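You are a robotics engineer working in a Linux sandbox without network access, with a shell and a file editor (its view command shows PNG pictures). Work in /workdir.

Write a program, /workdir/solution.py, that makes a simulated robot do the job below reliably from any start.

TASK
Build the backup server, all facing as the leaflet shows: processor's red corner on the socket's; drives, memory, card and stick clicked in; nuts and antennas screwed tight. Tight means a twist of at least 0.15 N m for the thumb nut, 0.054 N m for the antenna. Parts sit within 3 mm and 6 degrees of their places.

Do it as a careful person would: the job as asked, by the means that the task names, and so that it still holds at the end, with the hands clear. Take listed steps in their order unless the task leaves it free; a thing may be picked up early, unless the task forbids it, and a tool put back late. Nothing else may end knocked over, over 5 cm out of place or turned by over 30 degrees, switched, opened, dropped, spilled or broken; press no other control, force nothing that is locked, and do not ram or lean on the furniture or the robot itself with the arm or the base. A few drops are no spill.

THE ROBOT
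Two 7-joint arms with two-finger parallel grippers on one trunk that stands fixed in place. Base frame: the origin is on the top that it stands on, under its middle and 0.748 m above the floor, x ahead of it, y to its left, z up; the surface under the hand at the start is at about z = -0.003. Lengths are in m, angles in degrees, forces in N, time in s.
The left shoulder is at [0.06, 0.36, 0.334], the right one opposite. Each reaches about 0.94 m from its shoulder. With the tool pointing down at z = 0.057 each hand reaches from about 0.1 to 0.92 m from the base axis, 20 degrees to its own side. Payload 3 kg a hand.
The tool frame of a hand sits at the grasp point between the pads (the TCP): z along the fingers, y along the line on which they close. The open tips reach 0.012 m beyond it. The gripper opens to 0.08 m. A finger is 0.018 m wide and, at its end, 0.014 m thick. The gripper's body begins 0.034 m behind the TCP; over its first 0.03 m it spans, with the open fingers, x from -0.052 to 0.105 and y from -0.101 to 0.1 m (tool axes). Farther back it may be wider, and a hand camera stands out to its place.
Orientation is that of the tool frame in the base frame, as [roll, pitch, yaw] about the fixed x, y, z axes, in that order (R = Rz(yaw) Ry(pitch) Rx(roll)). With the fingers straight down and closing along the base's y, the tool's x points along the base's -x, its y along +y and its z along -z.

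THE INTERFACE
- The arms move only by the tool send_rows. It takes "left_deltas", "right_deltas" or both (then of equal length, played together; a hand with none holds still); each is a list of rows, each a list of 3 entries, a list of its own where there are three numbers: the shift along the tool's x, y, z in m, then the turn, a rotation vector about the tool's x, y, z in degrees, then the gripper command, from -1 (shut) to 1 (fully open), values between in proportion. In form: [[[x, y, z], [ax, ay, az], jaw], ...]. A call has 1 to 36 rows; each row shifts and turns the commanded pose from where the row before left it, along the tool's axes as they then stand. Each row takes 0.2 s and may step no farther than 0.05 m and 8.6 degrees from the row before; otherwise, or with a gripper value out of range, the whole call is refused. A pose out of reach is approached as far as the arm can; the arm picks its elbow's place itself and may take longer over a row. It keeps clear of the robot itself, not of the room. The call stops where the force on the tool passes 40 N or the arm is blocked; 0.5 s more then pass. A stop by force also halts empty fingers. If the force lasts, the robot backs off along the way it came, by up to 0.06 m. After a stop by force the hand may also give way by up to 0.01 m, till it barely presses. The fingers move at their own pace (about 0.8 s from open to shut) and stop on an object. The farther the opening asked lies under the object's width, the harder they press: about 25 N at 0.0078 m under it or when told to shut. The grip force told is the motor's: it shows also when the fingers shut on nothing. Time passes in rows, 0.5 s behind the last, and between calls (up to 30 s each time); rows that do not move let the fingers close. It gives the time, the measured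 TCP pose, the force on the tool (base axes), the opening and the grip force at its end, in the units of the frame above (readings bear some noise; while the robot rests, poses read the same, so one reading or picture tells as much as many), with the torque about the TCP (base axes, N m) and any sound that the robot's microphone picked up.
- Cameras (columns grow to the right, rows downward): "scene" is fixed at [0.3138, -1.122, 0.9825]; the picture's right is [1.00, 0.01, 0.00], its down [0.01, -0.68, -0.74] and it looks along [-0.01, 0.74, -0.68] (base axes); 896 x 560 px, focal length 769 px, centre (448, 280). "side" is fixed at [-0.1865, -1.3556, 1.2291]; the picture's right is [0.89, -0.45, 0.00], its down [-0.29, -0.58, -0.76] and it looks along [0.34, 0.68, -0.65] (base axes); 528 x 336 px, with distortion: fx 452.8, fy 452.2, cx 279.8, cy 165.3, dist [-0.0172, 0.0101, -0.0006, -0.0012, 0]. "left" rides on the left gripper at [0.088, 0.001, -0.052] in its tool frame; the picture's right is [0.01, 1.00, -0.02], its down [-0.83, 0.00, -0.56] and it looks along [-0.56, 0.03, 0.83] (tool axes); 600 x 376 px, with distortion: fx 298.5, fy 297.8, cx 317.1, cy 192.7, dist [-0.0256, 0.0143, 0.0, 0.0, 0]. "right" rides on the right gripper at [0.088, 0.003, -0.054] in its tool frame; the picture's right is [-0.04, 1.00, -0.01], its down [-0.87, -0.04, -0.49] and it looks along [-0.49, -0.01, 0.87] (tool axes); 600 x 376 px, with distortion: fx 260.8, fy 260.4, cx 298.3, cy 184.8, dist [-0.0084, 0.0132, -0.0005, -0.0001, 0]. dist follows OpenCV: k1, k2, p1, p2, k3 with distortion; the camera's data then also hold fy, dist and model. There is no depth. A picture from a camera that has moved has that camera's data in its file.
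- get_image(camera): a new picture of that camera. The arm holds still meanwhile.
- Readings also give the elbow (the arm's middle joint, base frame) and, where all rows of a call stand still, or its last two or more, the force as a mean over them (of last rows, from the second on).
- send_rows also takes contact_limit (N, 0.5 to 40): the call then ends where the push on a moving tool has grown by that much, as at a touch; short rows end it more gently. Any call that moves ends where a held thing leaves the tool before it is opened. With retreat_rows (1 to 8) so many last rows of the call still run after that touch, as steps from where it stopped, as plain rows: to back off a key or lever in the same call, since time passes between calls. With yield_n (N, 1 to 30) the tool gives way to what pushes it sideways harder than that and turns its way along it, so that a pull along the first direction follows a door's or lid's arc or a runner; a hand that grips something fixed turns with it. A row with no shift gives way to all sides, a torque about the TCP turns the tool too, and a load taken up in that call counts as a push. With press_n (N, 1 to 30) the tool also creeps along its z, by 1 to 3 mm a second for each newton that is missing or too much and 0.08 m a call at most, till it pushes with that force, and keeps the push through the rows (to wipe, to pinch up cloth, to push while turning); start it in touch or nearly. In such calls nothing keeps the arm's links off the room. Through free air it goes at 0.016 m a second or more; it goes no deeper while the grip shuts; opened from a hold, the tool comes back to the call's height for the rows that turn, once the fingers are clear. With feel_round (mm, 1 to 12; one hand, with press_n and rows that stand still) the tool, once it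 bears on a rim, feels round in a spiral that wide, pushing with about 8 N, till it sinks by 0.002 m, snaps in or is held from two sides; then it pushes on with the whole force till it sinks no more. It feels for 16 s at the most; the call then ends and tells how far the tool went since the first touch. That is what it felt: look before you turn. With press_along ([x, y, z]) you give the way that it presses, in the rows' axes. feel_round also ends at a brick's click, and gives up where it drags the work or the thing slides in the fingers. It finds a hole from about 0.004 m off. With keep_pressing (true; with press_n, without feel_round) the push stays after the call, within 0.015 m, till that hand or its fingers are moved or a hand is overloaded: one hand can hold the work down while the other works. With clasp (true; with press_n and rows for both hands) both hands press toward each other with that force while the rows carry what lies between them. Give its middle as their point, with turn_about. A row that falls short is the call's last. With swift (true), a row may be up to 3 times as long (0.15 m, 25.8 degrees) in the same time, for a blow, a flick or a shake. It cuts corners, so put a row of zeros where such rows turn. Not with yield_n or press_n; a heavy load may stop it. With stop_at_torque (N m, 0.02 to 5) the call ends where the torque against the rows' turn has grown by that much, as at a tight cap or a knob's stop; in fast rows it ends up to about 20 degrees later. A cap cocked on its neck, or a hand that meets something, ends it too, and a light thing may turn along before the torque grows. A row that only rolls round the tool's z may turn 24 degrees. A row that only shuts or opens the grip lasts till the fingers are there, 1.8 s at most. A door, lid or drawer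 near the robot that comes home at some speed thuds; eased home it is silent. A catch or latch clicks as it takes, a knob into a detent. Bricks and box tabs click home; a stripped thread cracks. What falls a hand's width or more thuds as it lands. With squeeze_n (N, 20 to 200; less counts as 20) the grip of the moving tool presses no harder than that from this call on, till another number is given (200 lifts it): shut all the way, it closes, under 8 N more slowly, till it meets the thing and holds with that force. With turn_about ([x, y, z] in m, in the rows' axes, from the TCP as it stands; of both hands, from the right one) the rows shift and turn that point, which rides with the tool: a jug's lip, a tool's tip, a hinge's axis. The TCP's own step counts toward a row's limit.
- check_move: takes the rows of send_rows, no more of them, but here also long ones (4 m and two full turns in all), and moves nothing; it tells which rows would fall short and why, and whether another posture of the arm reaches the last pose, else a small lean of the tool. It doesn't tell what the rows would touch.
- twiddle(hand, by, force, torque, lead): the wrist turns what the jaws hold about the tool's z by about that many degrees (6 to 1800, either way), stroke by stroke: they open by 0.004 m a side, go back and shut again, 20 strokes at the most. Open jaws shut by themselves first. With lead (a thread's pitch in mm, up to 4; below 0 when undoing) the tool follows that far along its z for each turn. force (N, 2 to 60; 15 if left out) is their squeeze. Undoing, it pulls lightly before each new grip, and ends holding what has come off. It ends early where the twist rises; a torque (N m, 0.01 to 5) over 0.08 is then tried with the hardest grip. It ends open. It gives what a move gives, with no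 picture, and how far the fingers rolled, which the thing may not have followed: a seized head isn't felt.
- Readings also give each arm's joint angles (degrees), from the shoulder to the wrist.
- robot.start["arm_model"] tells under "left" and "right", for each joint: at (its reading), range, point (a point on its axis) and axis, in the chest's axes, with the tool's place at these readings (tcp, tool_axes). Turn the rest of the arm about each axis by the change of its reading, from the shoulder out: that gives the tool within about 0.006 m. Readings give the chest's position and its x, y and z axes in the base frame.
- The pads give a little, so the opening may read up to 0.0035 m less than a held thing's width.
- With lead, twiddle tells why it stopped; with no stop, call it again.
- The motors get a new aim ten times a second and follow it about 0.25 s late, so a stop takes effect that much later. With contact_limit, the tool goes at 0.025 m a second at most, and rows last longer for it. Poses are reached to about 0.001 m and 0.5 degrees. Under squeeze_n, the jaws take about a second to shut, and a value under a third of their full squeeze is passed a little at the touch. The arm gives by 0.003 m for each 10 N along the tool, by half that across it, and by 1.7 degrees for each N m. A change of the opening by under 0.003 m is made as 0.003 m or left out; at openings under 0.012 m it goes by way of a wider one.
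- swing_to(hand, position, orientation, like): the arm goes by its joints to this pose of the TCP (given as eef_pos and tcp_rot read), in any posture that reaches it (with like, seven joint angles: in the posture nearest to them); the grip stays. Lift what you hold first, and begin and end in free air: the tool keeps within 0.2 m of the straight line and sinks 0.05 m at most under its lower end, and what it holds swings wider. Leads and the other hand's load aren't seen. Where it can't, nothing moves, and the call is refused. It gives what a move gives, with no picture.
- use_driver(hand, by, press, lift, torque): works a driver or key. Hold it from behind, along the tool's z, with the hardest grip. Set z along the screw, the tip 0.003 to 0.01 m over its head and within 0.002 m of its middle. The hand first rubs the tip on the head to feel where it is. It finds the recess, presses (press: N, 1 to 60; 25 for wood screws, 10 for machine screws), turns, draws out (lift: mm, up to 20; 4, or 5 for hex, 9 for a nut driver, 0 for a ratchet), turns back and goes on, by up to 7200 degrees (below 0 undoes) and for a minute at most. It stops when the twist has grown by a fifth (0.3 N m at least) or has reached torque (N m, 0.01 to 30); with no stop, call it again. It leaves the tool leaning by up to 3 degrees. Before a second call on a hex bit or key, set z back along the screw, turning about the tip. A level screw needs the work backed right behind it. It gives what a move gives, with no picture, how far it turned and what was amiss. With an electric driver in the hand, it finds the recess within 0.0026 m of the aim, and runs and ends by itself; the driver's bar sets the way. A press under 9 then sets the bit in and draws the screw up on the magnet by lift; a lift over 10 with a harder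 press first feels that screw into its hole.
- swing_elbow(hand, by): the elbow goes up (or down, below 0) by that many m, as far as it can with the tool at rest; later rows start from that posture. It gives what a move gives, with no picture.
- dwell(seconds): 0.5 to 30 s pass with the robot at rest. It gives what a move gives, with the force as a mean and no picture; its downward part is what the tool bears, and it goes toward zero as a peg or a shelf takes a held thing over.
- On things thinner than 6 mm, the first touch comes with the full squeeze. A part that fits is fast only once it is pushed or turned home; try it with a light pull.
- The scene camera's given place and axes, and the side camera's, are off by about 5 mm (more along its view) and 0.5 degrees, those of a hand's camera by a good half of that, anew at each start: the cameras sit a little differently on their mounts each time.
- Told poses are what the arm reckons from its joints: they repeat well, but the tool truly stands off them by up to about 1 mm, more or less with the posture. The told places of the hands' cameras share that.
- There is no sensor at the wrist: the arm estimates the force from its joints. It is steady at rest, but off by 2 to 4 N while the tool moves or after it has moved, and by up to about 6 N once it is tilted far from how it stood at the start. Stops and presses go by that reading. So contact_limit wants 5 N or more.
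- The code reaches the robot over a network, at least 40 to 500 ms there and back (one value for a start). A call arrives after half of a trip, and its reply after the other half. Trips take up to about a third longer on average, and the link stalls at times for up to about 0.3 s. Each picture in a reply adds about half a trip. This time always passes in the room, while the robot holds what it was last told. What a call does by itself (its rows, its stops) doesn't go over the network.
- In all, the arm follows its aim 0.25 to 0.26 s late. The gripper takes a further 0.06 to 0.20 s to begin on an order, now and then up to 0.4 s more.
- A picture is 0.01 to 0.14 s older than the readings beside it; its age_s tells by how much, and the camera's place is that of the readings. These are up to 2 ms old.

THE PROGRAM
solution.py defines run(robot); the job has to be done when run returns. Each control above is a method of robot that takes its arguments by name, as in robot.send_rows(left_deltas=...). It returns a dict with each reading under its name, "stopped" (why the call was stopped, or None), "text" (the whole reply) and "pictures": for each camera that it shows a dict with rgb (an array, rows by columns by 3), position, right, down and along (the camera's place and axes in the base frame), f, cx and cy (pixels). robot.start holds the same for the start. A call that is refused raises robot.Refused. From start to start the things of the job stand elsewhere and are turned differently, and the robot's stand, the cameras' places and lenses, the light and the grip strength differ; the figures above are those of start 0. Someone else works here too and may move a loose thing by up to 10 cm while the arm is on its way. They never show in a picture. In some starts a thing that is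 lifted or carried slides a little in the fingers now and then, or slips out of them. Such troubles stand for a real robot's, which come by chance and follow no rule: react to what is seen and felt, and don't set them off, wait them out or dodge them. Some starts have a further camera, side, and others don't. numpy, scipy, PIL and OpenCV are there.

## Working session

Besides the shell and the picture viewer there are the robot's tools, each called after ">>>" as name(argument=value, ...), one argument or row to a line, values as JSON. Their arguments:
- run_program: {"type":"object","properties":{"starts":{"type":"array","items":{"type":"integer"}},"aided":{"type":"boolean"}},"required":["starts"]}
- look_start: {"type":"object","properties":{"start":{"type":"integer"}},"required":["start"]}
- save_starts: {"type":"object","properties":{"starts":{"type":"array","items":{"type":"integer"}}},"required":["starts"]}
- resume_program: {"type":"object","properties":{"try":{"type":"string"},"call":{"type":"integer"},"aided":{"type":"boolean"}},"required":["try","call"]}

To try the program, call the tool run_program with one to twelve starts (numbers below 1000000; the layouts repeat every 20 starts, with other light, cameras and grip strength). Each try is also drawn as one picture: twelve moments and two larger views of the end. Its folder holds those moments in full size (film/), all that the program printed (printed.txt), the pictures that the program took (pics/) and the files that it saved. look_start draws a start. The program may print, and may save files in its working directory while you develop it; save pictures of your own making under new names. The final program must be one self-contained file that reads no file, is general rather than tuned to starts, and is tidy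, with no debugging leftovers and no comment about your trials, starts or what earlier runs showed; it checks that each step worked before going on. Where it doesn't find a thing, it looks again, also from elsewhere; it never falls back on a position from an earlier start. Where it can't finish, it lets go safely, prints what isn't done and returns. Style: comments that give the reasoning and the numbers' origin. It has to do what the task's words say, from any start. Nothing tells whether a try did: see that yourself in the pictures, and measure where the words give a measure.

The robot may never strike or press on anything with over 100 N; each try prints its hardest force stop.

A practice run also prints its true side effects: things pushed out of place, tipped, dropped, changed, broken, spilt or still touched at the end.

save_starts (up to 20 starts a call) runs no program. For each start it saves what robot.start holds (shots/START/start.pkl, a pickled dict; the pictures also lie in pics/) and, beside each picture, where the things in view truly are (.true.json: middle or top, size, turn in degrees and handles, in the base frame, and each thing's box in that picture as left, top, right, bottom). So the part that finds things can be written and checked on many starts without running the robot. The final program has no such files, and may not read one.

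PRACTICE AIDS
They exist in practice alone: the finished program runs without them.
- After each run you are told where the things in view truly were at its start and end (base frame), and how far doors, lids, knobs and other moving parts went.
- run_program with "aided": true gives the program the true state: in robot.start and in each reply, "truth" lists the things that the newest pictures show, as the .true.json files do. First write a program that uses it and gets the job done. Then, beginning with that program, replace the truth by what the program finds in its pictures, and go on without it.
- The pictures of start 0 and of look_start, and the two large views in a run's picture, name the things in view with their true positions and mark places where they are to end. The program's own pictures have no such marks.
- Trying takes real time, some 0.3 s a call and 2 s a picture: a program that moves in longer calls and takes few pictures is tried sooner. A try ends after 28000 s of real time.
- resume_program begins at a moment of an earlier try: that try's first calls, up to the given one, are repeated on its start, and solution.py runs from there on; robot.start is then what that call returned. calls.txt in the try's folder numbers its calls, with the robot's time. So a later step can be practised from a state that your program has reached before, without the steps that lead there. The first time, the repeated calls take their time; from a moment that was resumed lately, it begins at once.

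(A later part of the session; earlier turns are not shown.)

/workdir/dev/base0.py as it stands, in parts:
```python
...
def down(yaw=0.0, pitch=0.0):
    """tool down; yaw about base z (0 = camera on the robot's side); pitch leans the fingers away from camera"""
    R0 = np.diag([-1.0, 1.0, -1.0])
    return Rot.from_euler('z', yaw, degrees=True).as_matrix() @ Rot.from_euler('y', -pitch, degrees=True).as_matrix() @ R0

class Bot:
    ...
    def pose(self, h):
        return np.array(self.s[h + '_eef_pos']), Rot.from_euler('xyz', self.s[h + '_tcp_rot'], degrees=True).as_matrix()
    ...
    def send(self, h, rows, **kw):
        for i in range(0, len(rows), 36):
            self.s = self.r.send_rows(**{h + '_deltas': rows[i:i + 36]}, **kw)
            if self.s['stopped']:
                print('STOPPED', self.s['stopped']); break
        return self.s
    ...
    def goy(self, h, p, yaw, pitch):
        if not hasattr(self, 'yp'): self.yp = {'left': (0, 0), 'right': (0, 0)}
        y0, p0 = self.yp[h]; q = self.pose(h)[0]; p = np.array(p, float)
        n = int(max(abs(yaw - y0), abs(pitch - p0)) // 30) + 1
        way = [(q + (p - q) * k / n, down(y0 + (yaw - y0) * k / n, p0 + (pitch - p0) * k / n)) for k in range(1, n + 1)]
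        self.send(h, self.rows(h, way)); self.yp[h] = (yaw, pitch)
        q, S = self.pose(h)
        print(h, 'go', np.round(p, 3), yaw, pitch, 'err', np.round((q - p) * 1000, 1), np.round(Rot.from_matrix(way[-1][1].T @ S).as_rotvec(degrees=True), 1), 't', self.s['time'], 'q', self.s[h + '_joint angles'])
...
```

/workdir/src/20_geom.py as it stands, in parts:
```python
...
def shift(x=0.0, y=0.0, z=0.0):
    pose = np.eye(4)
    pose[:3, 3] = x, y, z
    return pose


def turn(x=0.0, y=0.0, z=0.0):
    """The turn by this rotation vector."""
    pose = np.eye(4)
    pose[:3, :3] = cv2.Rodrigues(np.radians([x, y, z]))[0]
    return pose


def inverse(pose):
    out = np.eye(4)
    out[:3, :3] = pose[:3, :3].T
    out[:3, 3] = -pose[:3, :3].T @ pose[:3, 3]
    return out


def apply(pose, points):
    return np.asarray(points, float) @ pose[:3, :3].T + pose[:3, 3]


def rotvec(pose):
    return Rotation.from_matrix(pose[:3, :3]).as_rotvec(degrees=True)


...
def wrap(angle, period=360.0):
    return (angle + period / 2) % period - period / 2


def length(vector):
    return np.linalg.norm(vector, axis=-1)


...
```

View /workdir/v/a.png

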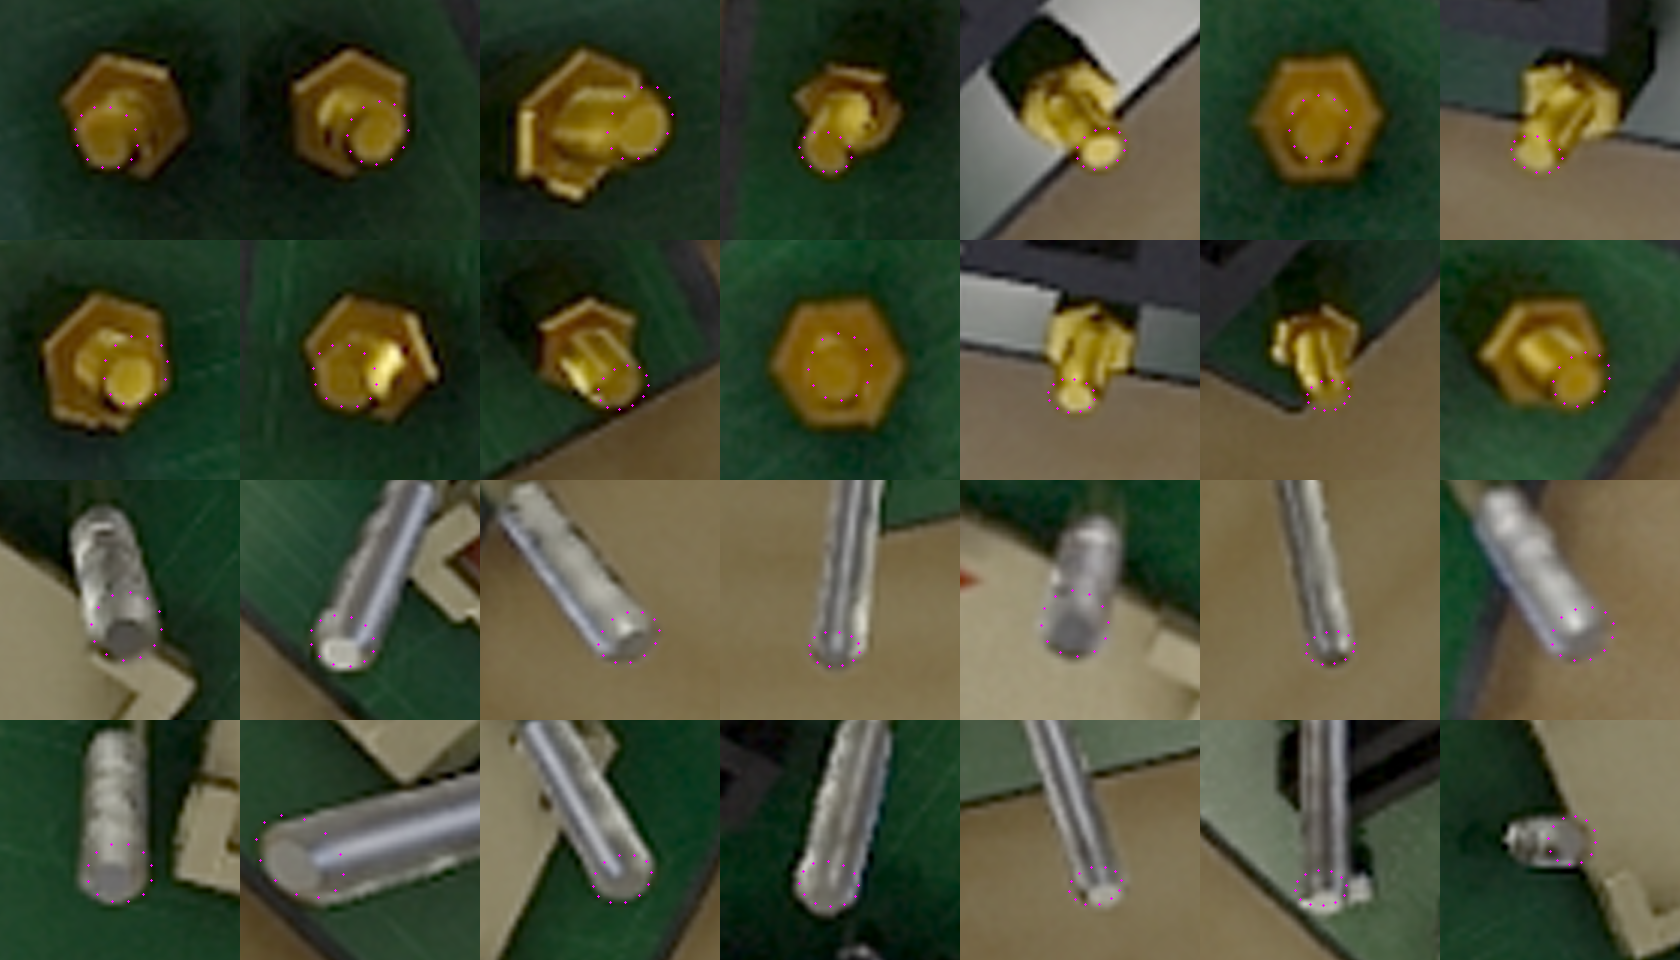

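```bash
cd /workdir/dev && cat > e3.py <<'EOF'
def run(robot):
    b = Bot(robot); np.set_printoptions(precision=2, suppress=True)
    b.goy('left', [0.5, 0.2, 0.38], 0, 0); b.goy('right', [0.5, -0.4, 0.38], 0, 0)
    b.s = robot.swing_to(hand='left', position=[0.4, 0.36, 0.33], orientation=[180, 0, 180], like=[0, -30, 0, 150, 0, 60, 0]); print(b.s['text'])
    b.s = robot.swing_to(hand='right', position=[0.25, -0.66, 0.35], orientation=[180, 0, 120], like=[-60, -30, 0, 150, 0, 60, 0]); print(b.s['time'], b.s['right_joint angles'])
    for tgt in ([0.196, 0.256, 0.035], [0.119, 0.245, 0.035]):
        for yaw in (-90, 90):
            rows = b.rows('left', [(np.array(tgt) + [0, 0, 0.15], down(yaw)), (tgt, down(yaw)), (np.array(tgt) + [0, 0, 0.15], down(yaw))], 1, 100)
            c = robot.check_move(left_deltas=rows); print(c)
    h = 'left'
    def err(p, R):
        q, S = b.pose(h); return np.r_[(q - p) * 1000, Rot.from_matrix(S @ R.T).as_rotvec(degrees=True)]
    for p, yaw in (([0.35, 0.0, 0.2], 0), ([0.3, -0.1, 0.15], -60)):
        p = np.array(p); R = down(yaw)
        b.send(h, b.rows(h, [(p, R)])); print('big', err(p, R), b.s['left_force'])
        b.s = robot.dwell(seconds=1); print('dwell', err(p, R), b.s['left_force'])
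        for i in range(2):
            b.send(h, [[[0, 0, 0], [0, 0, 0], 1]]); print('zero', err(p, R), b.s['left_force'])
        for i in range(5):
            b.send(h, b.rows(h, [(p, R)])); print('corr', err(p, R), b.s['left_force'])
        for i in range(6):
            b.send(h, [[[0.0002, 0, 0], [0, 0, 0], 1]]); print('x+.2', err(p, R), b.s['left_force'])
        for i in range(4):
            b.send(h, [[[0, 0, 0.003], [0, 0, 0], 1]]); print('z3', err(p, R), b.s['left_force'])
        for i in range(3):
            b.send(h, [[[0, 0, 0.001], [0, 0, 0], 1]] * 5, contact_limit=6); print('z5c', err(p, R), b.s['left_force'], b.s['time'])
EOF
cat base0.py e3.py > ../solution.py
```

```text
(no output)
```

>>> run_program(
  starts=[0],
)

```text
start 0: the program ran to its end; ended at 61 s after 52 calls; force stops 0; side effects: none; picture: runs/005_start0/film.png
truly, at the start (base frame, m): backup server middle [0.343, -0.105, 0.038], turned -2.0 degrees; processor middle [0.28, 0.126, 0.017], turned -172.0 degrees; heat sink middle [0.328, 0.266, 0.019], turned -84.0 degrees; cooling fan middle [0.419, 0.276, 0.011], turned -84.0 degrees; hard drive middle [0.265, -0.365, 0.056], turned -174.0 degrees; hard drive middle [0.315, -0.359, 0.056], turned -174.0 degrees; hard drive middle [0.366, -0.354, 0.056], turned -174.0 degrees; hard drive middle [0.417, -0.348, 0.056], turned -174.0 degrees; memory module middle [0.196, 0.256, 0.021], turned 96.0 degrees; memory module middle [0.246, 0.262, 0.021], turned 96.0 degrees; network card middle [0.282, -0.491, 0.029], turned -174.0 degrees; boot stick middle [0.362, -0.488, 0.031], turned -95.0 degrees; thumb nut middle [0.404, 0.116, 0.013], turned 134.0 degrees; antenna middle [0.494, -0.35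, 0.056], turned -174.0 degrees; thumb nut middle [0.471, 0.162, 0.013], turned 70.0 degrees; antenna middle [0.504, -0.441, 0.056], turned -174.0 degrees
truly, at the end (base frame, m): backup server middle [0.343, -0.105, 0.038], turned -2.0 degrees; processor middle [0.28, 0.126, 0.017], turned -172.0 degrees; heat sink middle [0.328, 0.266, 0.019], turned -84.0 degrees; cooling fan middle [0.419, 0.276, 0.011], turned -84.0 degrees; hard drive middle [0.265, -0.365, 0.056], turned -174.0 degrees; hard drive middle [0.315, -0.359, 0.056], turned -174.0 degrees; hard drive middle [0.366, -0.354, 0.056], turned -174.0 degrees; hard drive middle [0.417, -0.348, 0.056], turned -174.0 degrees; network card middle [0.282, -0.491, 0.029], turned -174.0 degrees; boot stick middle [0.362, -0.488, 0.031], turned -95.0 degrees; thumb nut middle [0.404, 0.116, 0.013], turned 134.0 degrees; antenna middle [0.494, -0.35, 0.056], turned -174.0 degrees; thumb nut middle [0.471, 0.162, 0.013], turned 70.0 degrees; antenna middle [0.504, -0.441, 0.056], turned -174.0 degrees; cooler parts board middle [0.32, 0.203, 0.006], turned -84.0 degrees; backup server leaflet middle [0.646, -0.083, 0.129], turned -83.0 degrees
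  0.  -0.1  0.3] [0.3, 0.1, 1.2]
dwell [ 1.2  1.1 -0.2  0.  -0.2  0.3] [0.3, 0.0, 1.3]
zero [ 1.2  1.1 -0.2  0.  -0.2  0.3] [0.4, 0.0, 1.2]
zero [ 1.2  1.1 -0.2  0.  -0.2  0.3] [0.2, 0.2, 1.3]
corr [-0.3  0.3  0.3 -0.  -0.2 -0.3] [0.9, 0.6, 0.7]
corr [-0.2  0.3  0.2 -0.   0.3  0.2] [0.7, 0.4, 0.6]
corr [ 0.5 -1.   0.3 -0.  -0.1 -0.2] [0.3, 1.2, 0.0]
corr [-0.2  0.5 -0.3 -0.   0.  -0.1] [-0.1, 0.8, 1.0]
corr [ 0.   0.5 -0.3 -0.  -0.   0.5] [0.2, 0.7, 1.7]
x+.2 [-0.1  0.5 -0.3 -0.  -0.   0.5] [0.3, 0.8, 1.7]
x+.2 [ 0.   0.5 -0.3 -0.  -0.   0.5] [0.4, 0.9, 1.6]
x+.2 [ 0.   0.5 -0.3 -0.  -0.   0.5] [0.3, 0.7, 1.6]
x+.2 [-0.9  0.4  0.  -0.  -0.   0.5] [0.5, 1.0, 2.0]
x+.2 [-0.9  0.3  0.  -0.  -0.   0.5] [0.5, 1.0, 2.1]
x+.2 [-0.9  0.4  0.  -0.  -0.   0.5] [0.4, 0.9, 2.2]
z3 [-0.8  0.3 -2.8 -0.   0.1  0.5] [-0.2, 1.2, 2.9]
z3 [-1.   0.4 -5.5 -0.  -0.   0.4] [0.6, 1.6, 2.0]
z3 [-0.7  0.2 -9.3 -0.   0.1  0.5] [-0.1, 1.4, 1.0]
z3 [ -0.9   0.2 -12.   -0.    0.1   0.5] [-0.5, 1.8, 0.7]
z5c [ -0.9   0.  -16.4  -0.   -0.    0.5] [0.0, 0.5, 1.8] 32.4
z5c [ -1.1  -0.4 -22.2  -0.    0.1   0.5] [0.2, 1.4, 2.1] 34.2
z5c [ -1.1  -0.3 -26.8  -0.   -0.    0.5] [-0.5, 1.4, 1.8] 35.9
big [-0.4   0.1   0.3   0.09  0.05 -0.3 ] [0.0, 2.2, 1.0]
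dwell [-0.4   0.6  -0.2   0.09  0.05 -0.2 ] [-0.9, 1.6, 0.6]
zero [-0.4   0.6  -0.2   0.09  0.05 -0.2 ] [-0.7, 1.7, 0.8]
zero [-0.4   0.6  -0.2   0.09  0.05 -0.2 ] [-0.7, 1.8, 0.8]
corr [-0.4   0.6  -0.2   0.09  0.05 -0.2 ] [-0.6, 1.7, 0.9]
corr [ 0.5  -0.7   0.    0.09  0.05  0.4 ] [-1.0, 1.5, 0.9]
corr [ 0.3   0.4   0.4  -0.45 -0.03 -0.2 ] [-1.2, 1.8, 0.4]
corr [-0.7   0.4   0.2   0.09  0.05 -0.2 ] [-1.2, 2.5, 0.3]
corr [ 0.4  -0.5   0.    0.09  0.05  0.4 ] [-1.1, 2.6, 0.7]
x+.2 [ 0.3  -0.6   0.1   0.09  0.05  0.3 ] [-1.1, 2.5, 0.6]
x+.2 [ 0.3  -0.6   0.1   0.09  0.05  0.3 ] [-1.0, 2.5, 0.9]
x+.2 [ 0.3  -0.6   0.1   0.09  0.05  0.3 ] [-1.1, 2.5, 0.8]
x+.2 [-0.1 -0.1 -0.2  0.  -0.   0.3] [-0.8, 2.2, 1.9]
x+.2 [-0.2  -0.1  -0.3   0.09  0.05  0.3 ] [-0.9, 1.9, 2.1]
x+.2 [-0.2  -0.1  -0.2   0.09  0.05  0.3 ] [-1.0, 2.1, 1.9]
z3 [ 0.    0.   -3.1   0.09  0.05  0.3 ] [-0.1, 1.7, 2.2]
z3 [-0.1   0.3  -6.2   0.09  0.05  0.3 ] [0.3, 1.6, 3.1]
z3 [-0.2  0.  -8.9  0.  -0.   0.3] [0.2, 2.0, 2.5]
z3 [ -0.2    0.   -12.7    0.09   0.05   0.3 ] [0.3, 1.5, 2.4]
z5c [ -0.4    0.1  -17.2    0.09   0.05   0.3 ] [-0.3, 1.4, 2.6] 57.5
z5c [ -0.7   0.2 -22.1   0.   -0.    0.3] [-0.6, 1.2, 1.6] 59.2
z5c [ -0.4   0.2 -27.    0.   -0.    0.3] [-0.6, 1.3, 0.6] 60.9
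```

```bash
cd /workdir/runs; cat $(ls -d 0* | tail -1)/printed.txt | head -50
```

```text
left go [0.5  0.2  0.38] 0 0 err [-0.4 -0.8  0.1] [0. 0. 0.] t 2.2 q [59.4, -19.6, -35.6, 128.3, -12.1, 68.3, 30.0]
right go [ 0.5  -0.4   0.38] 0 0 err [-0.3  0.4 -0.2] [-0.  -0.1 -0. ] t 3.5 q [-3.3, -20.5, -1.6, 133.2, -0.6, 67.2, -4.7]
time: 6.2
left_eef_pos: [0.4004, 0.3592, 0.3296]
left_tcp_rot: [-180.0, -0.1, 179.8]
left_force: [0.1, 0.4, 0.7]
left_ft_torque: [0.02, -0.09, -0.03]
left_gripper_width: 0.08
left_grasp_force: 0.1
left_joint angles: [0.0, -37.6, 0.1, 154.2, 0.1, 63.6, -0.1]
left_elbow: [-0.068, 0.36, 0.6352]
right_eef_pos: [0.5002, -0.3994, 0.3797]
right_tcp_rot: [-179.9, 0.0, -179.9]
right_force: [0.8, 0.0, -1.0]
right_ft_torque: [-0.04, -0.06, -0.17]
right_gripper_width: 0.08
right_grasp_force: 0.0
right_joint angles: [-3.3, -20.3, -1.6, 133.0, -0.7, 67.2, -4.6]
right_elbow: [0.028, -0.3602, 0.6589]
chest position: [0.0002, -0.0001, 0.3339]
chest axes: [[1.0, 0.0001, 0.0], [-0.0001, 1.0, 0.0], [0.0, 0.0, 1.0]]
8.8 [-57.6, -35.5, 0.0, 149.6, -0.1, 66.1, 2.5]
{'stopped': None, 'text': "left hand would fall short: row 1, 2, 3 (row 1: the arm would meet the robot's body; short by 0.113 m and 38.0 degrees; no clear posture reaches the last pose from here; it does with the tool turned by [0.0, -15.0, 0.0] degrees about the base axes)", 'left hand would fall short': "row 1, 2, 3 (row 1: the arm would meet the robot's body; short by 0.113 m and 38.0 degrees; no clear posture reaches the last pose from here; it does with the tool turned by [0.0, -15.0, 0.0] degrees about the base axes)", 'pictures': {}}
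{'stopped': None, 'text': 'left hand would fall short: row 1, 2, 3 (row 1: joint 2, 4 at its end (1 is at the shoulder); short by 0.105 m and 35.0 degrees; no clear posture reaches the last pose from here; it does with the tool turned by [0.0, -15.0, 0.0] degrees about the base axes)', 'left hand would fall short': 'row 1, 2, 3 (row 1: joint 2, 4 at its end (1 is at the shoulder); short by 0.105 m and 35.0 degrees; no clear posture reaches the last pose from here; it does with the tool turned by [0.0, -15.0, 0.0] degrees about the base axes)', 'pictures': {}}
{'stopped': None, 'text': 'left hand would fall short: row 1, 2, 3 (row 1: joint 2, 4 at its end (1 is at the shoulder); short by 0.173 m and 46.0 degrees; no clear posture reaches the last pose from here)', 'left hand would fall short': 'row 1, 2, 3 (row 1: joint 2, 4 at its end (1 is at the shoulder); short by 0.173 m and 46.0 degrees; no clear posture reaches the last pose from here)', 'pictures': {}}
{'stopped': None, 'text': 'left hand would fall short: row 1, 2, 3 (row 1: joint 2, 4 at its end (1 is at the shoulder); short by 0.173 m and 46.0 degrees; no clear posture reaches the last pose from here)', 'left hand would fall short': 'row 1, 2, 3 (row 1: joint 2, 4 at its end (1 is at the shoulder); short by 0.173 m and 46.0 degrees; no clear posture reaches the last pose from here)', 'pictures': {}}
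big [ 1.2  1.1 -0.3  0.  -0.1  0.3] [0.3, 0.1, 1.2]
dwell [ 1.2  1.1 -0.2  0.  -0.2  0.3] [0.3, 0.0, 1.3]
zero [ 1.2  1.1 -0.2  0.  -0.2  0.3] [0.4, 0.0, 1.2]
zero [ 1.2  1.1 -0.2  0.  -0.2  0.3] [0.2, 0.2, 1.3]
corr [-0.3  0.3  0.3 -0.  -0.2 -0.3] [0.9, 0.6, 0.7]
corr [-0.2  0.3  0.2 -0.   0.3  0.2] [0.7, 0.4, 0.6]
corr [ 0.5 -1.   0.3 -0.  -0.1 -0.2] [0.3, 1.2, 0.0]
corr [-0.2  0.5 -0.3 -0.   0.  -0.1] [-0.1, 0.8, 1.0]
corr [ 0.   0.5 -0.3 -0.  -0.   0.5] [0.2, 0.7, 1.7]
x+.2 [-0.1  0.5 -0.3 -0.  -0.   0.5] [0.3, 0.8, 1.7]
x+.2 [ 0.   0.5 -0.3 -0.  -0.   0.5] [0.4, 0.9, 1.6]
x+.2 [ 0.   0.5 -0.3 -0.  -0.   0.5] [0.3, 0.7, 1.6]
x+.2 [-0.9  0.4  0.  -0.  -0.   0.5] [0.5, 1.0, 2.0]
x+.2 [-0.9  0.3  0.  -0.  -0.   0.5] [0.5, 1.0, 2.1]
x+.2 [-0.9  0.4  0.  -0.  -0.   0.5] [0.4, 0.9, 2.2]
z3 [-0.8  0.3 -2.8 -0.   0.1  0.5] [-0.2, 1.2, 2.9]
z3 [-1.   0.4 -5.5 -0.  -0.   0.4] [0.6, 1.6, 2.0]
z3 [-0.7  0.2 -9.3 -0.   0.1  0.5] [-0.1, 1.4, 1.0]
z3 [ -0.9   0.2 -12.   -0.    0.1   0.5] [-0.5, 1.8, 0.7]
z5c [ -0.9   0.  -16.4  -0.   -0.    0.5] [0.0, 0.5, 1.8] 32.4
z5c [ -1.1  -0.4 -22.2  -0.    0.1   0.5] [0.2, 1.4, 2.1] 34.2
z5c [ -1.1  -0.3 -26.8  -0.   -0.    0.5] [-0.5, 1.4, 1.8] 35.9
big [-0.4   0.1   0.3   0.09  0.05 -0.3 ] [0.0, 2.2, 1.0]
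dwell [-0.4   0.6  -0.2   0.09  0.05 -0.2 ] [-0.9, 1.6, 0.6]
```

```bash
cd /workdir/dev && cat > e4.py <<'EOF'
def run(robot):
    b = Bot(robot); np.set_printoptions(precision=2, suppress=True, linewidth=250); log = open('log.txt', 'w')
    b.goy('left', [0.5, 0.2, 0.38], 0, 0); b.goy('right', [0.5, -0.4, 0.38], 0, 0)
    b.s = robot.swing_to(hand='left', position=[0.35, 0.0, 0.2], orientation=[180, 0, 180], like=[50, 0, 0, 140, 0, 40, 50])
    h = 'left'; p = np.array([0.35, 0, 0.2]); R = down(0)
    def err():
        q, S = b.pose(h); return np.r_[(q - p) * 1000, Rot.from_matrix(S @ R.T).as_rotvec(degrees=True)]
    def row(d, r=(0, 0, 0)): return [(R.T @ np.array(d) / 1000).tolist(), (R.T @ np.array(r, float)).tolist(), 1]
    print('start', err(), file=log)
    for name, d, r, k in (('yaw', (0, 0, 0), (0, 0, .1), 5), ('tang', (0.156, 0.125, 0), (0, 0, 0.0248), 0), ('z', (0, 0, .2), (0, 0, 0), 2)):
        out = []
        for sg in [1] * 12 + [-1] * 20 + [1] * 8:
            b.send(h, [row(sg * np.array(d), sg * np.array(r))]); out.append(err())
        print(name, '\n', np.array(out).T, file=log)
    rng = np.random.default_rng(0)
    for mode in ('plain', 'slow', 'dither', 'spiral'):
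        out = []
        for i in range(8):
            d = rng.normal(size=3) * 12; r = rng.normal(size=3) * 2
            b.send(h, [row(d)])
            if mode == 'plain': rows = [row(-d)]
            if mode == 'slow': rows = [row(-d * 0.8)] + [row(-d * 0.02)] * 10
            if mode == 'dither':
                pts = [d] + [np.array([1, 0.3, 0.7]) * a * (-1) ** j for j, a in enumerate(np.linspace(1.5, 0, 10))]; rows = [row(v) for v in np.diff(pts, axis=0)]
            if mode == 'spiral':
                pts = [d] + [np.array([np.cos(j * 1.6), np.sin(j * 1.6), 0]) * a for j, a in enumerate(np.linspace(1.5, 0, 20))]; rows = [row(v) for v in np.diff(pts, axis=0)]
            b.send(h, rows); out.append(np.r_[err(), d / np.linalg.norm(d)])
        print(mode, '\n', np.array(out).T, file=log)
    log.close()
EOF
cat base0.py e4.py > ../solution.py
```

```text
(no output)
```

>>> run_program(
  starts=[0],
  aided=true,
)

```text
start 0: the program ran to its end; ended at 239 s after 187 calls; force stops 0; side effects: none; picture: runs/006_start0/film.png
truly, at the start (base frame, m): backup server middle [0.343, -0.105, 0.038], turned -2.0 degrees; processor middle [0.28, 0.126, 0.017], turned -172.0 degrees; heat sink middle [0.328, 0.266, 0.019], turned -84.0 degrees; cooling fan middle [0.419, 0.276, 0.011], turned -84.0 degrees; hard drive middle [0.265, -0.365, 0.056], turned -174.0 degrees; hard drive middle [0.315, -0.359, 0.056], turned -174.0 degrees; hard drive middle [0.366, -0.354, 0.056], turned -174.0 degrees; hard drive middle [0.417, -0.348, 0.056], turned -174.0 degrees; memory module middle [0.196, 0.256, 0.021], turned 96.0 degrees; memory module middle [0.246, 0.262, 0.021], turned 96.0 degrees; network card middle [0.282, -0.491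, 0.029], turned -174.0 degrees; boot stick middle [0.362, -0.488, 0.031], turned -95.0 degrees; thumb nut middle [0.404, 0.116, 0.013], turned 134.0 degrees; antenna middle [0.494, -0.35, 0.056], turned -174.0 degrees; thumb nut middle [0.471, 0.162, 0.013], turned 70.0 degrees; antenna middle [0.504, -0.441, 0.056], turned -174.0 degrees
truly, at the end (base frame, m): backup server middle [0.343, -0.105, 0.038], turned -2.0 degrees; processor middle [0.28, 0.126, 0.017], turned -172.0 degrees; heat sink middle [0.328, 0.266, 0.019], turned -84.0 degrees; cooling fan middle [0.419, 0.276, 0.011], turned -84.0 degrees; hard drive middle [0.265, -0.365, 0.056], turned -174.0 degrees; hard drive middle [0.315, -0.359, 0.056], turned -174.0 degrees; hard drive middle [0.366, -0.354, 0.056], turned -174.0 degrees; hard drive middle [0.417, -0.348, 0.056], turned -174.0 degrees; memory module middle [0.196, 0.256, 0.021], turned 96.0 degrees; memory module middle [0.246, 0.262, 0.021], turned 96.0 degrees; network card middle [0.282, -0.491, 0.029], turned -174.0 degrees; boot stick middle [0.362, -0.488, 0.031], turned -95.0 degrees; thumb nut middle [0.404, 0.116, 0.013], turned 134.0 degrees; antenna middle [0.494, -0.35, 0.056], turned -174.0 degrees; thumb nut middle [0.471, 0.162, 0.013], turned 70.0 degrees; antenna middle [0.504, -0.441, 0.056], turned -174.0 degrees
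left go [0.5  0.2  0.38] 0 0 err [-0.8  0.9  0.4] [ 0.1 -0.2 -0.1] t 1.4 q [59.3, -20.0, -35.7, 128.6, -12.4, 68.1, 30.0]
right go [ 0.5  -0.4   0.38] 0 0 err [-1.  -0.1  0.6] [-0.  -0.2 -0.1] t 2.9 q [-3.4, -20.6, -1.7, 133.2, -0.6, 67.2, -4.7]
```

```bash
cd /workdir/runs; cat $(ls -d 0* | tail -1)/log.txt | sed 's/  */ /g; s/0\././g' | awk '/^(yaw|tang|z)/{n=0; k=$1} {n++} !(k=="tang"&&n>3&&n<8)&&!(k=="z"&&n>4&&n<8)&&!(k=="yaw"&&n>3&&n<7)'
```

```text
start [-.4 -.3 -.1 .3 -.1 -.1]
yaw 
 [[ . . . . . . . . . . . . . . . . . . . . . . . . . . . . . . . . . . . . . . . . ]
 [-.1 -.1 -.1 -.1 -.1 -.1 -.1 -.1 -.1 -.1 -.1 -.1 -.1 -.1 -.1 -.1 -.1 -.1 -.1 -.1 -.1 -.1 -.1 . -.1 -.1 -.1 -.1 -.1 -.1 -.1 . -.1 -.1 . -.1 -.1 . . . ]
 [-.2 .3 .3 .3 .3 .3 .9 .8 .8 .8 .8 1.4 1.3 .8 .8 .8 .8 .8 .3 .3 .3 .3 .3 -.1 -.2 -.1 -.1 -.1 -.7 -.6 -.6 -.6 -.6 -.6 -.6 -.6 -.1 -.1 -.1 -.1]]
tang 
 [[ . . .8 .7 .7 .7 1.5 1.4 1.4 2.3 2.2 2.4 2.4 2.4 1.6 1.9 1.9 1.9 .7 .8 .7 .8 .1 .3 .3 -.7 -.7 -.7 -.5 -1.7 -1.6 -1.6 -1.6 -1.6 -1.6 -.3 -.4 -.4 -.4 -.4]
 [ . . -. -. -. -. .8 .6 .6 .5 .5 1.6 1.5 1.5 .6 .9 .9 1. -. -. -. -. -. .2 .2 .4 .4 -.7 -.5 -.5 -.5 -.5 -.5 -.5 -.5 -.2 -.2 -.2 -.2 -.2]
z 
 [[-.4 -.4 -.4 .6 .5 .5 .5 -.1 .1 .1 . . . . . .3 .3 .3 .3 .3 .1 .1 .1 .1 .1 . .1 . . . -.1 -.1 -.1 -.1 . -.1 . -.1 . .1]
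 [-.2 -.2 -.2 -.6 -.6 -.6 -.6 -. -. -. -.3 -.3 -.3 -.3 -.3 -.2 -.2 -.2 -.2 -.2 -.1 -.1 -.1 -.1 -.1 .1 .1 .1 .1 .1 -.1 -.2 -.2 -.2 -.1 -.1 -.1 -.1 -.1 . ]
 [ . -.1 -.1 1. .9 .9 .9 1.2 1.3 1.3 2.3 2.2 2.3 2.3 2.3 1.3 1.3 1.3 1.3 1.3 .1 .2 .2 .2 .2 -.9 -.8 -.8 -.8 -.8 -2.1 -1.9 -2. -2. -.8 -.9 -.9 -.9 -.9 .3]
plain 
 [[ .1 -.3 .2 .2 -.3 -.1 .2 -.1 ]
 [ .6 .6 .6 -. .2 .2 .4 .1 ]
 [-.3 . -.1 .2 -.2 -.3 .2 . ]
 [ .2 .2 .2 .3 .2 .2 .2 .3 ]
 [-. -.1 -. -.1 -.1 -. -. -.1 ]
 [-.1 -.1 -.1 -.1 -.1 -.1 -.1 -.1 ]
 [ .19 .74 -.88 .36 .77 -.97 -.64 .85]
 [-.2 .54 -.08 .92 .08 -.2 -.13 .49]
 [ .96 -.4 -.47 -.11 -.63 -.15 .76 .17]]
slow 
 [[-.2 -.3 .1 .3 1. .4 .1 .8 ]
 [ .1 . .5 .5 -.2 .4 -.9 -1.1 ]
 [-.4 .1 .1 -1. .4 .1 1.3 .6 ]
 [ .3 .2 .2 .2 .2 -.1 -.1 -.1 ]
 [-. -.1 -. -. -. -. -. . ]
 [-.1 -.1 -.1 -.1 -.1 . . -. ]
 [ .8 -.91 -.2 .73 .46 .02 -.83 -.17]
 [ .58 .28 -.55 .61 -.28 1. .41 .95]
 [ .16 .3 .81 .29 .84 .09 .38 -.26]]
dither 
 [[ 1.2 1. .7 .9 .8 .7 1.1 .8 ]
 [-.7 -1. -1.1 -.8 -1.3 -1.1 -1.1 -.9 ]
 [ .7 .9 .9 1.4 .9 1.3 1. 1.5 ]
 [-.1 -.1 -.1 -.1 -.1 -.1 -.1 -.1 ]
 [ . . . . . . . . ]
 [-. -. -. -. -. -. -. -. ]
 [ .11 -.12 -.96 .4 .68 -.92 .26 -.88]
 [-.4 -.77 .16 -.43 .73 .17 .97 .46]
 [-.91 .63 -.25 .81 .07 -.37 -.01 .13]]
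spiral 
 [[ 1.3 1.6 2.2 2.1 2.3 2.7 3.1 3.1 ]
 [-1.5 -1.7 -1.6 -1.5 -.8 -1.4 -1.3 -1.7 ]
 [ .9 1.3 1.4 1.2 1.4 1.7 1.2 1.5 ]
 [-.1 -.1 -.1 -.1 -.1 -.1 -.1 -.1 ]
 [ . . . . . . . . ]
 [-. -. -. -. -. -. -. -. ]
 [ .16 -.32 .24 -.28 .76 .38 -.17 -.32]
 [-.18 .09 -.09 -.12 .42 -.09 -.85 .92]
 [-.97 -.94 -.97 .95 .49 -.92 .5 .23]]
```

```bash
cd /workdir && df -h . | tail -1
cat > src/50_arm.py <<'EOF'

# ---------------------------------------------------------------------------------------------
# An arm
# ---------------------------------------------------------------------------------------------

ROW_SHIFT, ROW_TURN, ROWS_A_CALL = 45.0, 8.0, 36     # a little inside the interface's limits
WIDEST = 80.0
WRIST_BEHIND_TCP = 207.0                             # from the arm's model
TWIST_MIDDLE = -45.0                                 # the last joint runs from -209 to 119


class Trouble(Exception):
    """Something did not go as planned; the text says what."""


def tool_pose(place, heading=0.0, pitch=0.0):
    """Fingers down. At heading 0 the camera is on the robot's side; a pitch below 0 lifts it."""
    return shift(*place) @ turn(z=heading) @ turn(y=180 - pitch)


def heading_of(pose):
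    return np.degrees(np.arctan2(-pose[0, 1], pose[1, 1]))


class Arm:
    def __init__(self, robot, name):
        self.robot, self.name = robot, name
        self.side = 1 if name == 'left' else -1
        self.reply = robot.start
        self.shoulder = 1000 * (np.array(robot.start['chest position']) + robot.start['arm_model'][name]['point'][0])
        self.opening = WIDEST
        self.aim, self.trust = self.pose, 1
        self.mount = Mount()

    @property
    def pose(self):
        pose = shift(*1000 * np.array(self.reply[self.name + '_eef_pos']))
        pose[:3, :3] = Rotation.from_euler('xyz', self.reply[self.name + '_tcp_rot'], degrees=True).as_matrix()
        return pose

    @property
    def width(self):
        return 1000 * self.reply[self.name + '_gripper_width']

    @property
    def force(self):
        return np.array(self.reply[self.name + '_force'])

    def call(self, control, free=False, **arguments):
        """Use a control, and keep track of the commanded pose that the next rows start from.

        The joints move in least steps, so a reading is some 0.3 mm off that pose. Readings after
        free moves are averaged; after anything else the arm aims at where it stands.
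        """
        self.reply = getattr(self.robot, control)(**arguments)
        off = inverse(self.aim) @ self.pose
        if not free or self.reply['stopped'] or length(off[:3, 3]) > 2.5 or length(rotvec(off)) > 1.2:
            self.aim, self.trust = self.pose, 0
        else:
            self.trust = min(self.trust + 1, 4)
            self.aim = self.aim @ shift(*off[:3, 3] / self.trust) @ turn(*rotvec(off) / self.trust)
        return self.reply['stopped']

    def rows(self, poses, start):
        """One row for each pose, rounded as the robot rounds them so that no error adds up."""
        rows = []
        for pose in poses:
            step = inverse(start) @ pose
            move, roll = step[:3, 3].round(1), rotvec(step).round(1)
            rows.append([(move / 1000).tolist(), roll.tolist(), 2 * self.opening / WIDEST - 1])
            start = start @ shift(*move) @ turn(*roll)
        return rows, start

    def follow(self, poses, **options):
        """Go through the poses, one a row. Gives the reason if the arm was stopped."""
        for first in range(0, len(poses), ROWS_A_CALL):
            rows, self.aim = self.rows(poses[first:first + ROWS_A_CALL], self.aim)
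            stopped = self.call('send_rows', free='press_n' not in options, **{self.name + '_deltas': rows}, **options)
            if stopped:
                return stopped
        return None

    @staticmethod
    def line(start, end, step=ROW_SHIFT):
        way, roll = end[:3, 3] - start[:3, 3], rotvec(inverse(start) @ end)
        count = int(max(length(way) / step, length(roll) / ROW_TURN)) + 1
        return [shift(*way * k / count) @ start @ turn(*roll * k / count) for k in range(1, count + 1)]

    def polar(self, pose):
        """A pose as bearing and distance from the shoulder, height, unwrapped heading and lean."""
        place = pose[:3, 3] - self.shoulder
        wrist = place - WRIST_BEHIND_TCP * pose[:3, 2]
        middle = np.degrees(np.arctan2(wrist[1], wrist[0])) + self.side * TWIST_MIDDLE
        heading = middle + wrap(heading_of(pose) - middle)
        lean = rotvec(inverse(tool_pose(place, heading)) @ pose)
        return np.r_[np.arctan2(place[1], place[0]), length(place[:2]), pose[2, 3], heading, lean]

    def arc(self, start, end, step=ROW_SHIFT, roll=ROW_TURN):
        """Round the shoulder, and turning the way that the last joint's range allows."""
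        a, b = self.polar(start), self.polar(end)
        change = b - a
        way = length([change[0] * max(a[1], b[1]), change[1], change[2]])
        count = int(max(way / step, length(change[3:]) / roll)) + 1
        poses = []
        for bearing, distance, height, heading, *lean in np.linspace(a, b, count + 1)[1:]:
            x, y = self.shoulder[:2] + distance * np.array([np.cos(bearing), np.sin(bearing)])
            poses.append(tool_pose((x, y, height), heading) @ turn(*lean))
        return poses

    def reaches(self, poses):
        reply = self.robot.check_move(**{self.name + '_deltas': self.rows(poses, self.aim)[0]})
        return 'fall short' not in reply['text']

    def look(self):
        picture = self.robot.get_image(camera=self.name)['pictures'][self.name]
        view = View(picture, self.mount, self.width)
        self.mount.note(inverse(self.pose) @ view.told)
        return view

    def viewpoint(self, target, distance, heading, slant):
        """The tool's pose whose camera looks at the target, `slant` degrees off straight down."""
        camera = self.mount.pose
        pose = tool_pose((0, 0, 0), heading, slant - np.degrees(np.arctan2(-camera[0, 2], camera[2, 2])))
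        return shift(*target - apply(pose @ camera, [0, 0, distance])) @ pose

EOF
cat > src/40_vision.py <<'EOF'

class Mount:
    """Where a camera sits on its hand: as told, and the error of that once it is measured."""

    def __init__(self):
        self.readings, self.told, self.error = [], np.eye(4), np.eye(4)

    def note(self, reading):
        """The tool's angles are told to 0.1 degrees only, so the mean of many readings is kept."""
        if len(self.readings) < 12:
            self.readings.append(reading)
            self.told = shift(*np.median(self.readings, axis=0)[:3, 3])
            self.told[:3, :3] = Rotation.from_matrix(np.array(self.readings)[:, :3, :3]).mean().as_matrix()

    @property
    def pose(self):
        return self.told @ self.error


class View:
    def __init__(self, picture, mount, width):
        self.told = shift(*1000 * np.asarray(picture['position']))
        self.told[:3, :3] = Rotation.from_matrix(np.c_[picture['right'], picture['down'], picture['along']]).as_matrix()
EOF
cd dev; cat > rec.py <<'EOF'

import pickle as _pk, time as _time
class Recorder:
    def __init__(self, robot):
        self._r = robot; self.Refused = robot.Refused; self.start = robot.start; self._f = open('rec.pk', 'wb'); self.n = 0; self.t = 0; self.truth = robot.start.get('truth')
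        self._save('start', {}, robot.start)
    def _save(self, name, kw, rep):
        if isinstance(rep, dict): rep = {**rep, 'pictures': {c: {k: v for k, v in p.items() if k != 'rgb'} for c, p in rep.get('pictures', {}).items()}}
        _pk.dump((name, kw, rep), self._f); self._f.flush()
    def __getattr__(self, name):
        def f(**kw):
            try: rep = getattr(self._r, name)(**kw)
            except self._r.Refused as e:
                self._save(name, kw, 'REFUSED ' + str(e)); raise
            self._save(name, kw, rep); self.n += 1; self.t = rep.get('time', self.t)
            if rep.get('truth'): self.truth = rep['truth']
            return rep
        return f
EOF
cat > build.sh <<'EOF'
#!/bin/bash
cd /workdir/dev; cat ../src/*.py "$@" > ../solution.py; python3 -m py_compile ../solution.py
EOF
chmod +x build.sh
cat > e5.py <<'EOF'
def run(robot):
    robot = Recorder(robot); log = open('log.txt', 'w')
    srv = [t for t in robot.start['truth'] if t['name'] == 'backup server'][0]; c = np.array(srv['centre']) * 1000; c[2] = 20
    arms = [Arm(robot, 'left'), Arm(robot, 'right')]
    def go(a, T):
        s = a.follow(a.arc(a.aim, T)); e = inverse(T) @ a.pose
        print(a.name, T[:3, 3].round(), s, e[:3, 3].round(1), rotvec(e).round(1), a.reply[a.name + '_joint angles'], a.reply[a.name + '_elbow'], file=log)
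    def park(a): go(a, tool_pose((260, a.side * 660, 330), a.side * 56))
    for a in arms:
        a.mount.note(inverse(a.pose) @ View(robot.start['pictures'][a.name], a.mount, 80).told)
        a.follow(a.line(a.aim, tool_pose((*a.aim[:2, 3], 370))))
    for a in sorted(arms, key=lambda a: -a.side * a.aim[1, 3]):
        go(a, tool_pose((380, a.side * 600, 370), a.side * 30)); a.call('swing_elbow', hand=a.name, by=0.3); print(a.reply[a.name + '_joint angles'], a.reply['time'], file=log)
    for a in arms:
        s = a.side
        for y, slants in ((420, (15, -12)), (260, (3, 3)), (100, (15, -12))):
            z = 330 if s > 0 else 380
            for x, sl in list(zip((250, 420), slants))[::1 if y != 260 else -1]:
                go(a, a.viewpoint(np.array([x, s * y - 40 * (s < 0), z]), 0, 0, sl)); a.look()
        go(a, a.viewpoint(np.array([400, 0, 0]), 480, 0, 12)); a.look()
        az = np.degrees(np.arctan2(*(c - a.shoulder)[1::-1]))
        for tw, sl, d in ((0, 0, 290), (75, 20, 270), (-10, 38, 250), (-90, 20, 270), (-175, 40, 250)):
            go(a, a.viewpoint(c, d, az + s * tw, sl)); a.look()
        a.follow(a.line(a.aim, shift(z=80) @ a.aim))
        park(a)
    log.close()
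EOF
./build.sh rec.py e5.py
```

```text
/dev/vda        252G  1.6G   80G   2% /
```

>>> run_program(
  starts=[1,11],
  aided=true,
)

```text
start 1: the program ran to its end; ended at 89 s after 58 calls; force stops 0; side effects: none; picture: runs/007_start1/film.png
truly, at the start (base frame, m): backup server middle [0.399, -0.067, 0.041], turned 92.0 degrees; coin cell middle [0.251, 0.221, 0.018], turned -16.0 degrees; processor middle [0.296, 0.174, 0.019], turned 174.0 degrees; heat sink middle [0.367, 0.308, 0.022], turned -94.0 degrees; cooling fan middle [0.459, 0.302, 0.013], turned -94.0 degrees; hard drive middle [0.229, -0.301, 0.059], turned 1.0 degrees; hard drive middle [0.281, -0.301, 0.059], turned 1.0 degrees; hard drive middle [0.354, -0.3, 0.059], turned 175.0 degrees; hard drive middle [0.4, -0.277, 0.059], turned 6.0 degrees; memory module middle [0.222, 0.318, 0.024], turned 85.0 degrees; memory module middle [0.278, 0.335, 0.024], turned 86.0 degrees; network card middle [0.234, -0.43, 0.032], turned -179.0 degrees; boot stick middle [0.321, -0.436, 0.034], turned 101.0 degrees; thumb nut middle [0.436, 0.178, 0.016], turned 83.0 degrees; antenna middle [0.456, -0.333, 0.059], turned 55.0 degrees; thumb nut middle [0.429, 0.135, 0.016], turned 164.0 degrees
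truly, at the end (base frame, m): backup server middle [0.399, -0.067, 0.041], turned 92.0 degrees; coin cell middle [0.251, 0.221, 0.018], turned -16.0 degrees; processor middle [0.296, 0.174, 0.019], turned 174.0 degrees; heat sink middle [0.367, 0.308, 0.022], turned -94.0 degrees; cooling fan middle [0.459, 0.302, 0.013], turned -94.0 degrees; hard drive middle [0.229, -0.301, 0.059], turned 1.0 degrees; hard drive middle [0.281, -0.301, 0.059], turned 1.0 degrees; hard drive middle [0.354, -0.3, 0.059], turned 175.0 degrees; hard drive middle [0.4, -0.277, 0.059], turned 6.0 degrees; memory module middle [0.222, 0.318, 0.024], turned 85.0 degrees; memory module middle [0.278, 0.335, 0.024], turned 86.0 degrees; network card middle [0.234, -0.43, 0.032], turned -179.0 degrees; boot stick middle [0.321, -0.436, 0.034], turned 101.0 degrees; thumb nut middle [0.436, 0.178, 0.016], turned 83.0 degrees; antenna middle [0.456, -0.333, 0.059], turned 55.0 degrees; thumb nut middle [0.429, 0.135, 0.016], turned 164.0 degrees

start 11: the program ran to its end; ended at 93 s after 59 calls; force stops 0; side effects: none; picture: runs/007_start11/film.png
truly, at the start (base frame, m): backup server middle [0.279, -0.097, 0.033], turned -26.0 degrees; processor middle [0.221, 0.136, 0.014], turned -163.0 degrees; heat sink middle [0.262, 0.269, 0.016], turned -80.0 degrees; cooling fan middle [0.345, 0.283, 0.008], turned -80.0 degrees; hard drive middle [0.203, -0.362, 0.049], turned 3.0 degrees; hard drive middle [0.244, -0.362, 0.049], turned 7.0 degrees; hard drive middle [0.317, -0.35, 0.049], turned 6.0 degrees; hard drive middle [0.384, -0.341, 0.049], turned 10.0 degrees; memory module middle [0.119, 0.245, 0.018], turned 88.0 degrees; memory module middle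 [0.198, 0.261, 0.018], turned 103.0 degrees; network card middle [0.24, -0.476, 0.025], turned -174.0 degrees; boot stick middle [0.314, -0.457, 0.027], turned -84.0 degrees; thumb nut middle [0.28, 0.148, 0.01], turned -75.0 degrees; antenna middle [0.418, -0.359, 0.049], turned 155.0 degrees; thumb nut middle [0.291, 0.109, 0.01], turned 148.0 degrees; antenna middle [0.443, -0.431, 0.049], turned -174.0 degrees
truly, at the end (base frame, m): backup server middle [0.279, -0.097, 0.033], turned -26.0 degrees; coin cell middle [0.158, 0.16, 0.012], turned 11.0 degrees; processor middle [0.221, 0.136, 0.014], turned -163.0 degrees; heat sink middle [0.262, 0.269, 0.016], turned -80.0 degrees; cooling fan middle [0.345, 0.283, 0.008], turned -80.0 degrees; hard drive middle [0.203, -0.362, 0.049], turned 3.0 degrees; hard drive middle [0.244, -0.362, 0.049], turned 7.0 degrees; hard drive middle [0.317, -0.35, 0.049], turned 6.0 degrees; hard drive middle [0.384, -0.341, 0.049], turned 10.0 degrees; memory module middle [0.119, 0.245, 0.018], turned 88.0 degrees; memory module middle [0.198, 0.261, 0.018], turned 103.0 degrees; network card middle [0.24, -0.476, 0.025], turned -174.0 degrees; boot stick middle [0.314, -0.457, 0.027], turned -84.0 degrees; thumb nut middle [0.28, 0.148, 0.01], turned -75.0 degrees; antenna middle [0.418, -0.359, 0.049], turned 155.0 degrees; thumb nut middle [0.291, 0.109, 0.01], turned 148.0 degrees
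```

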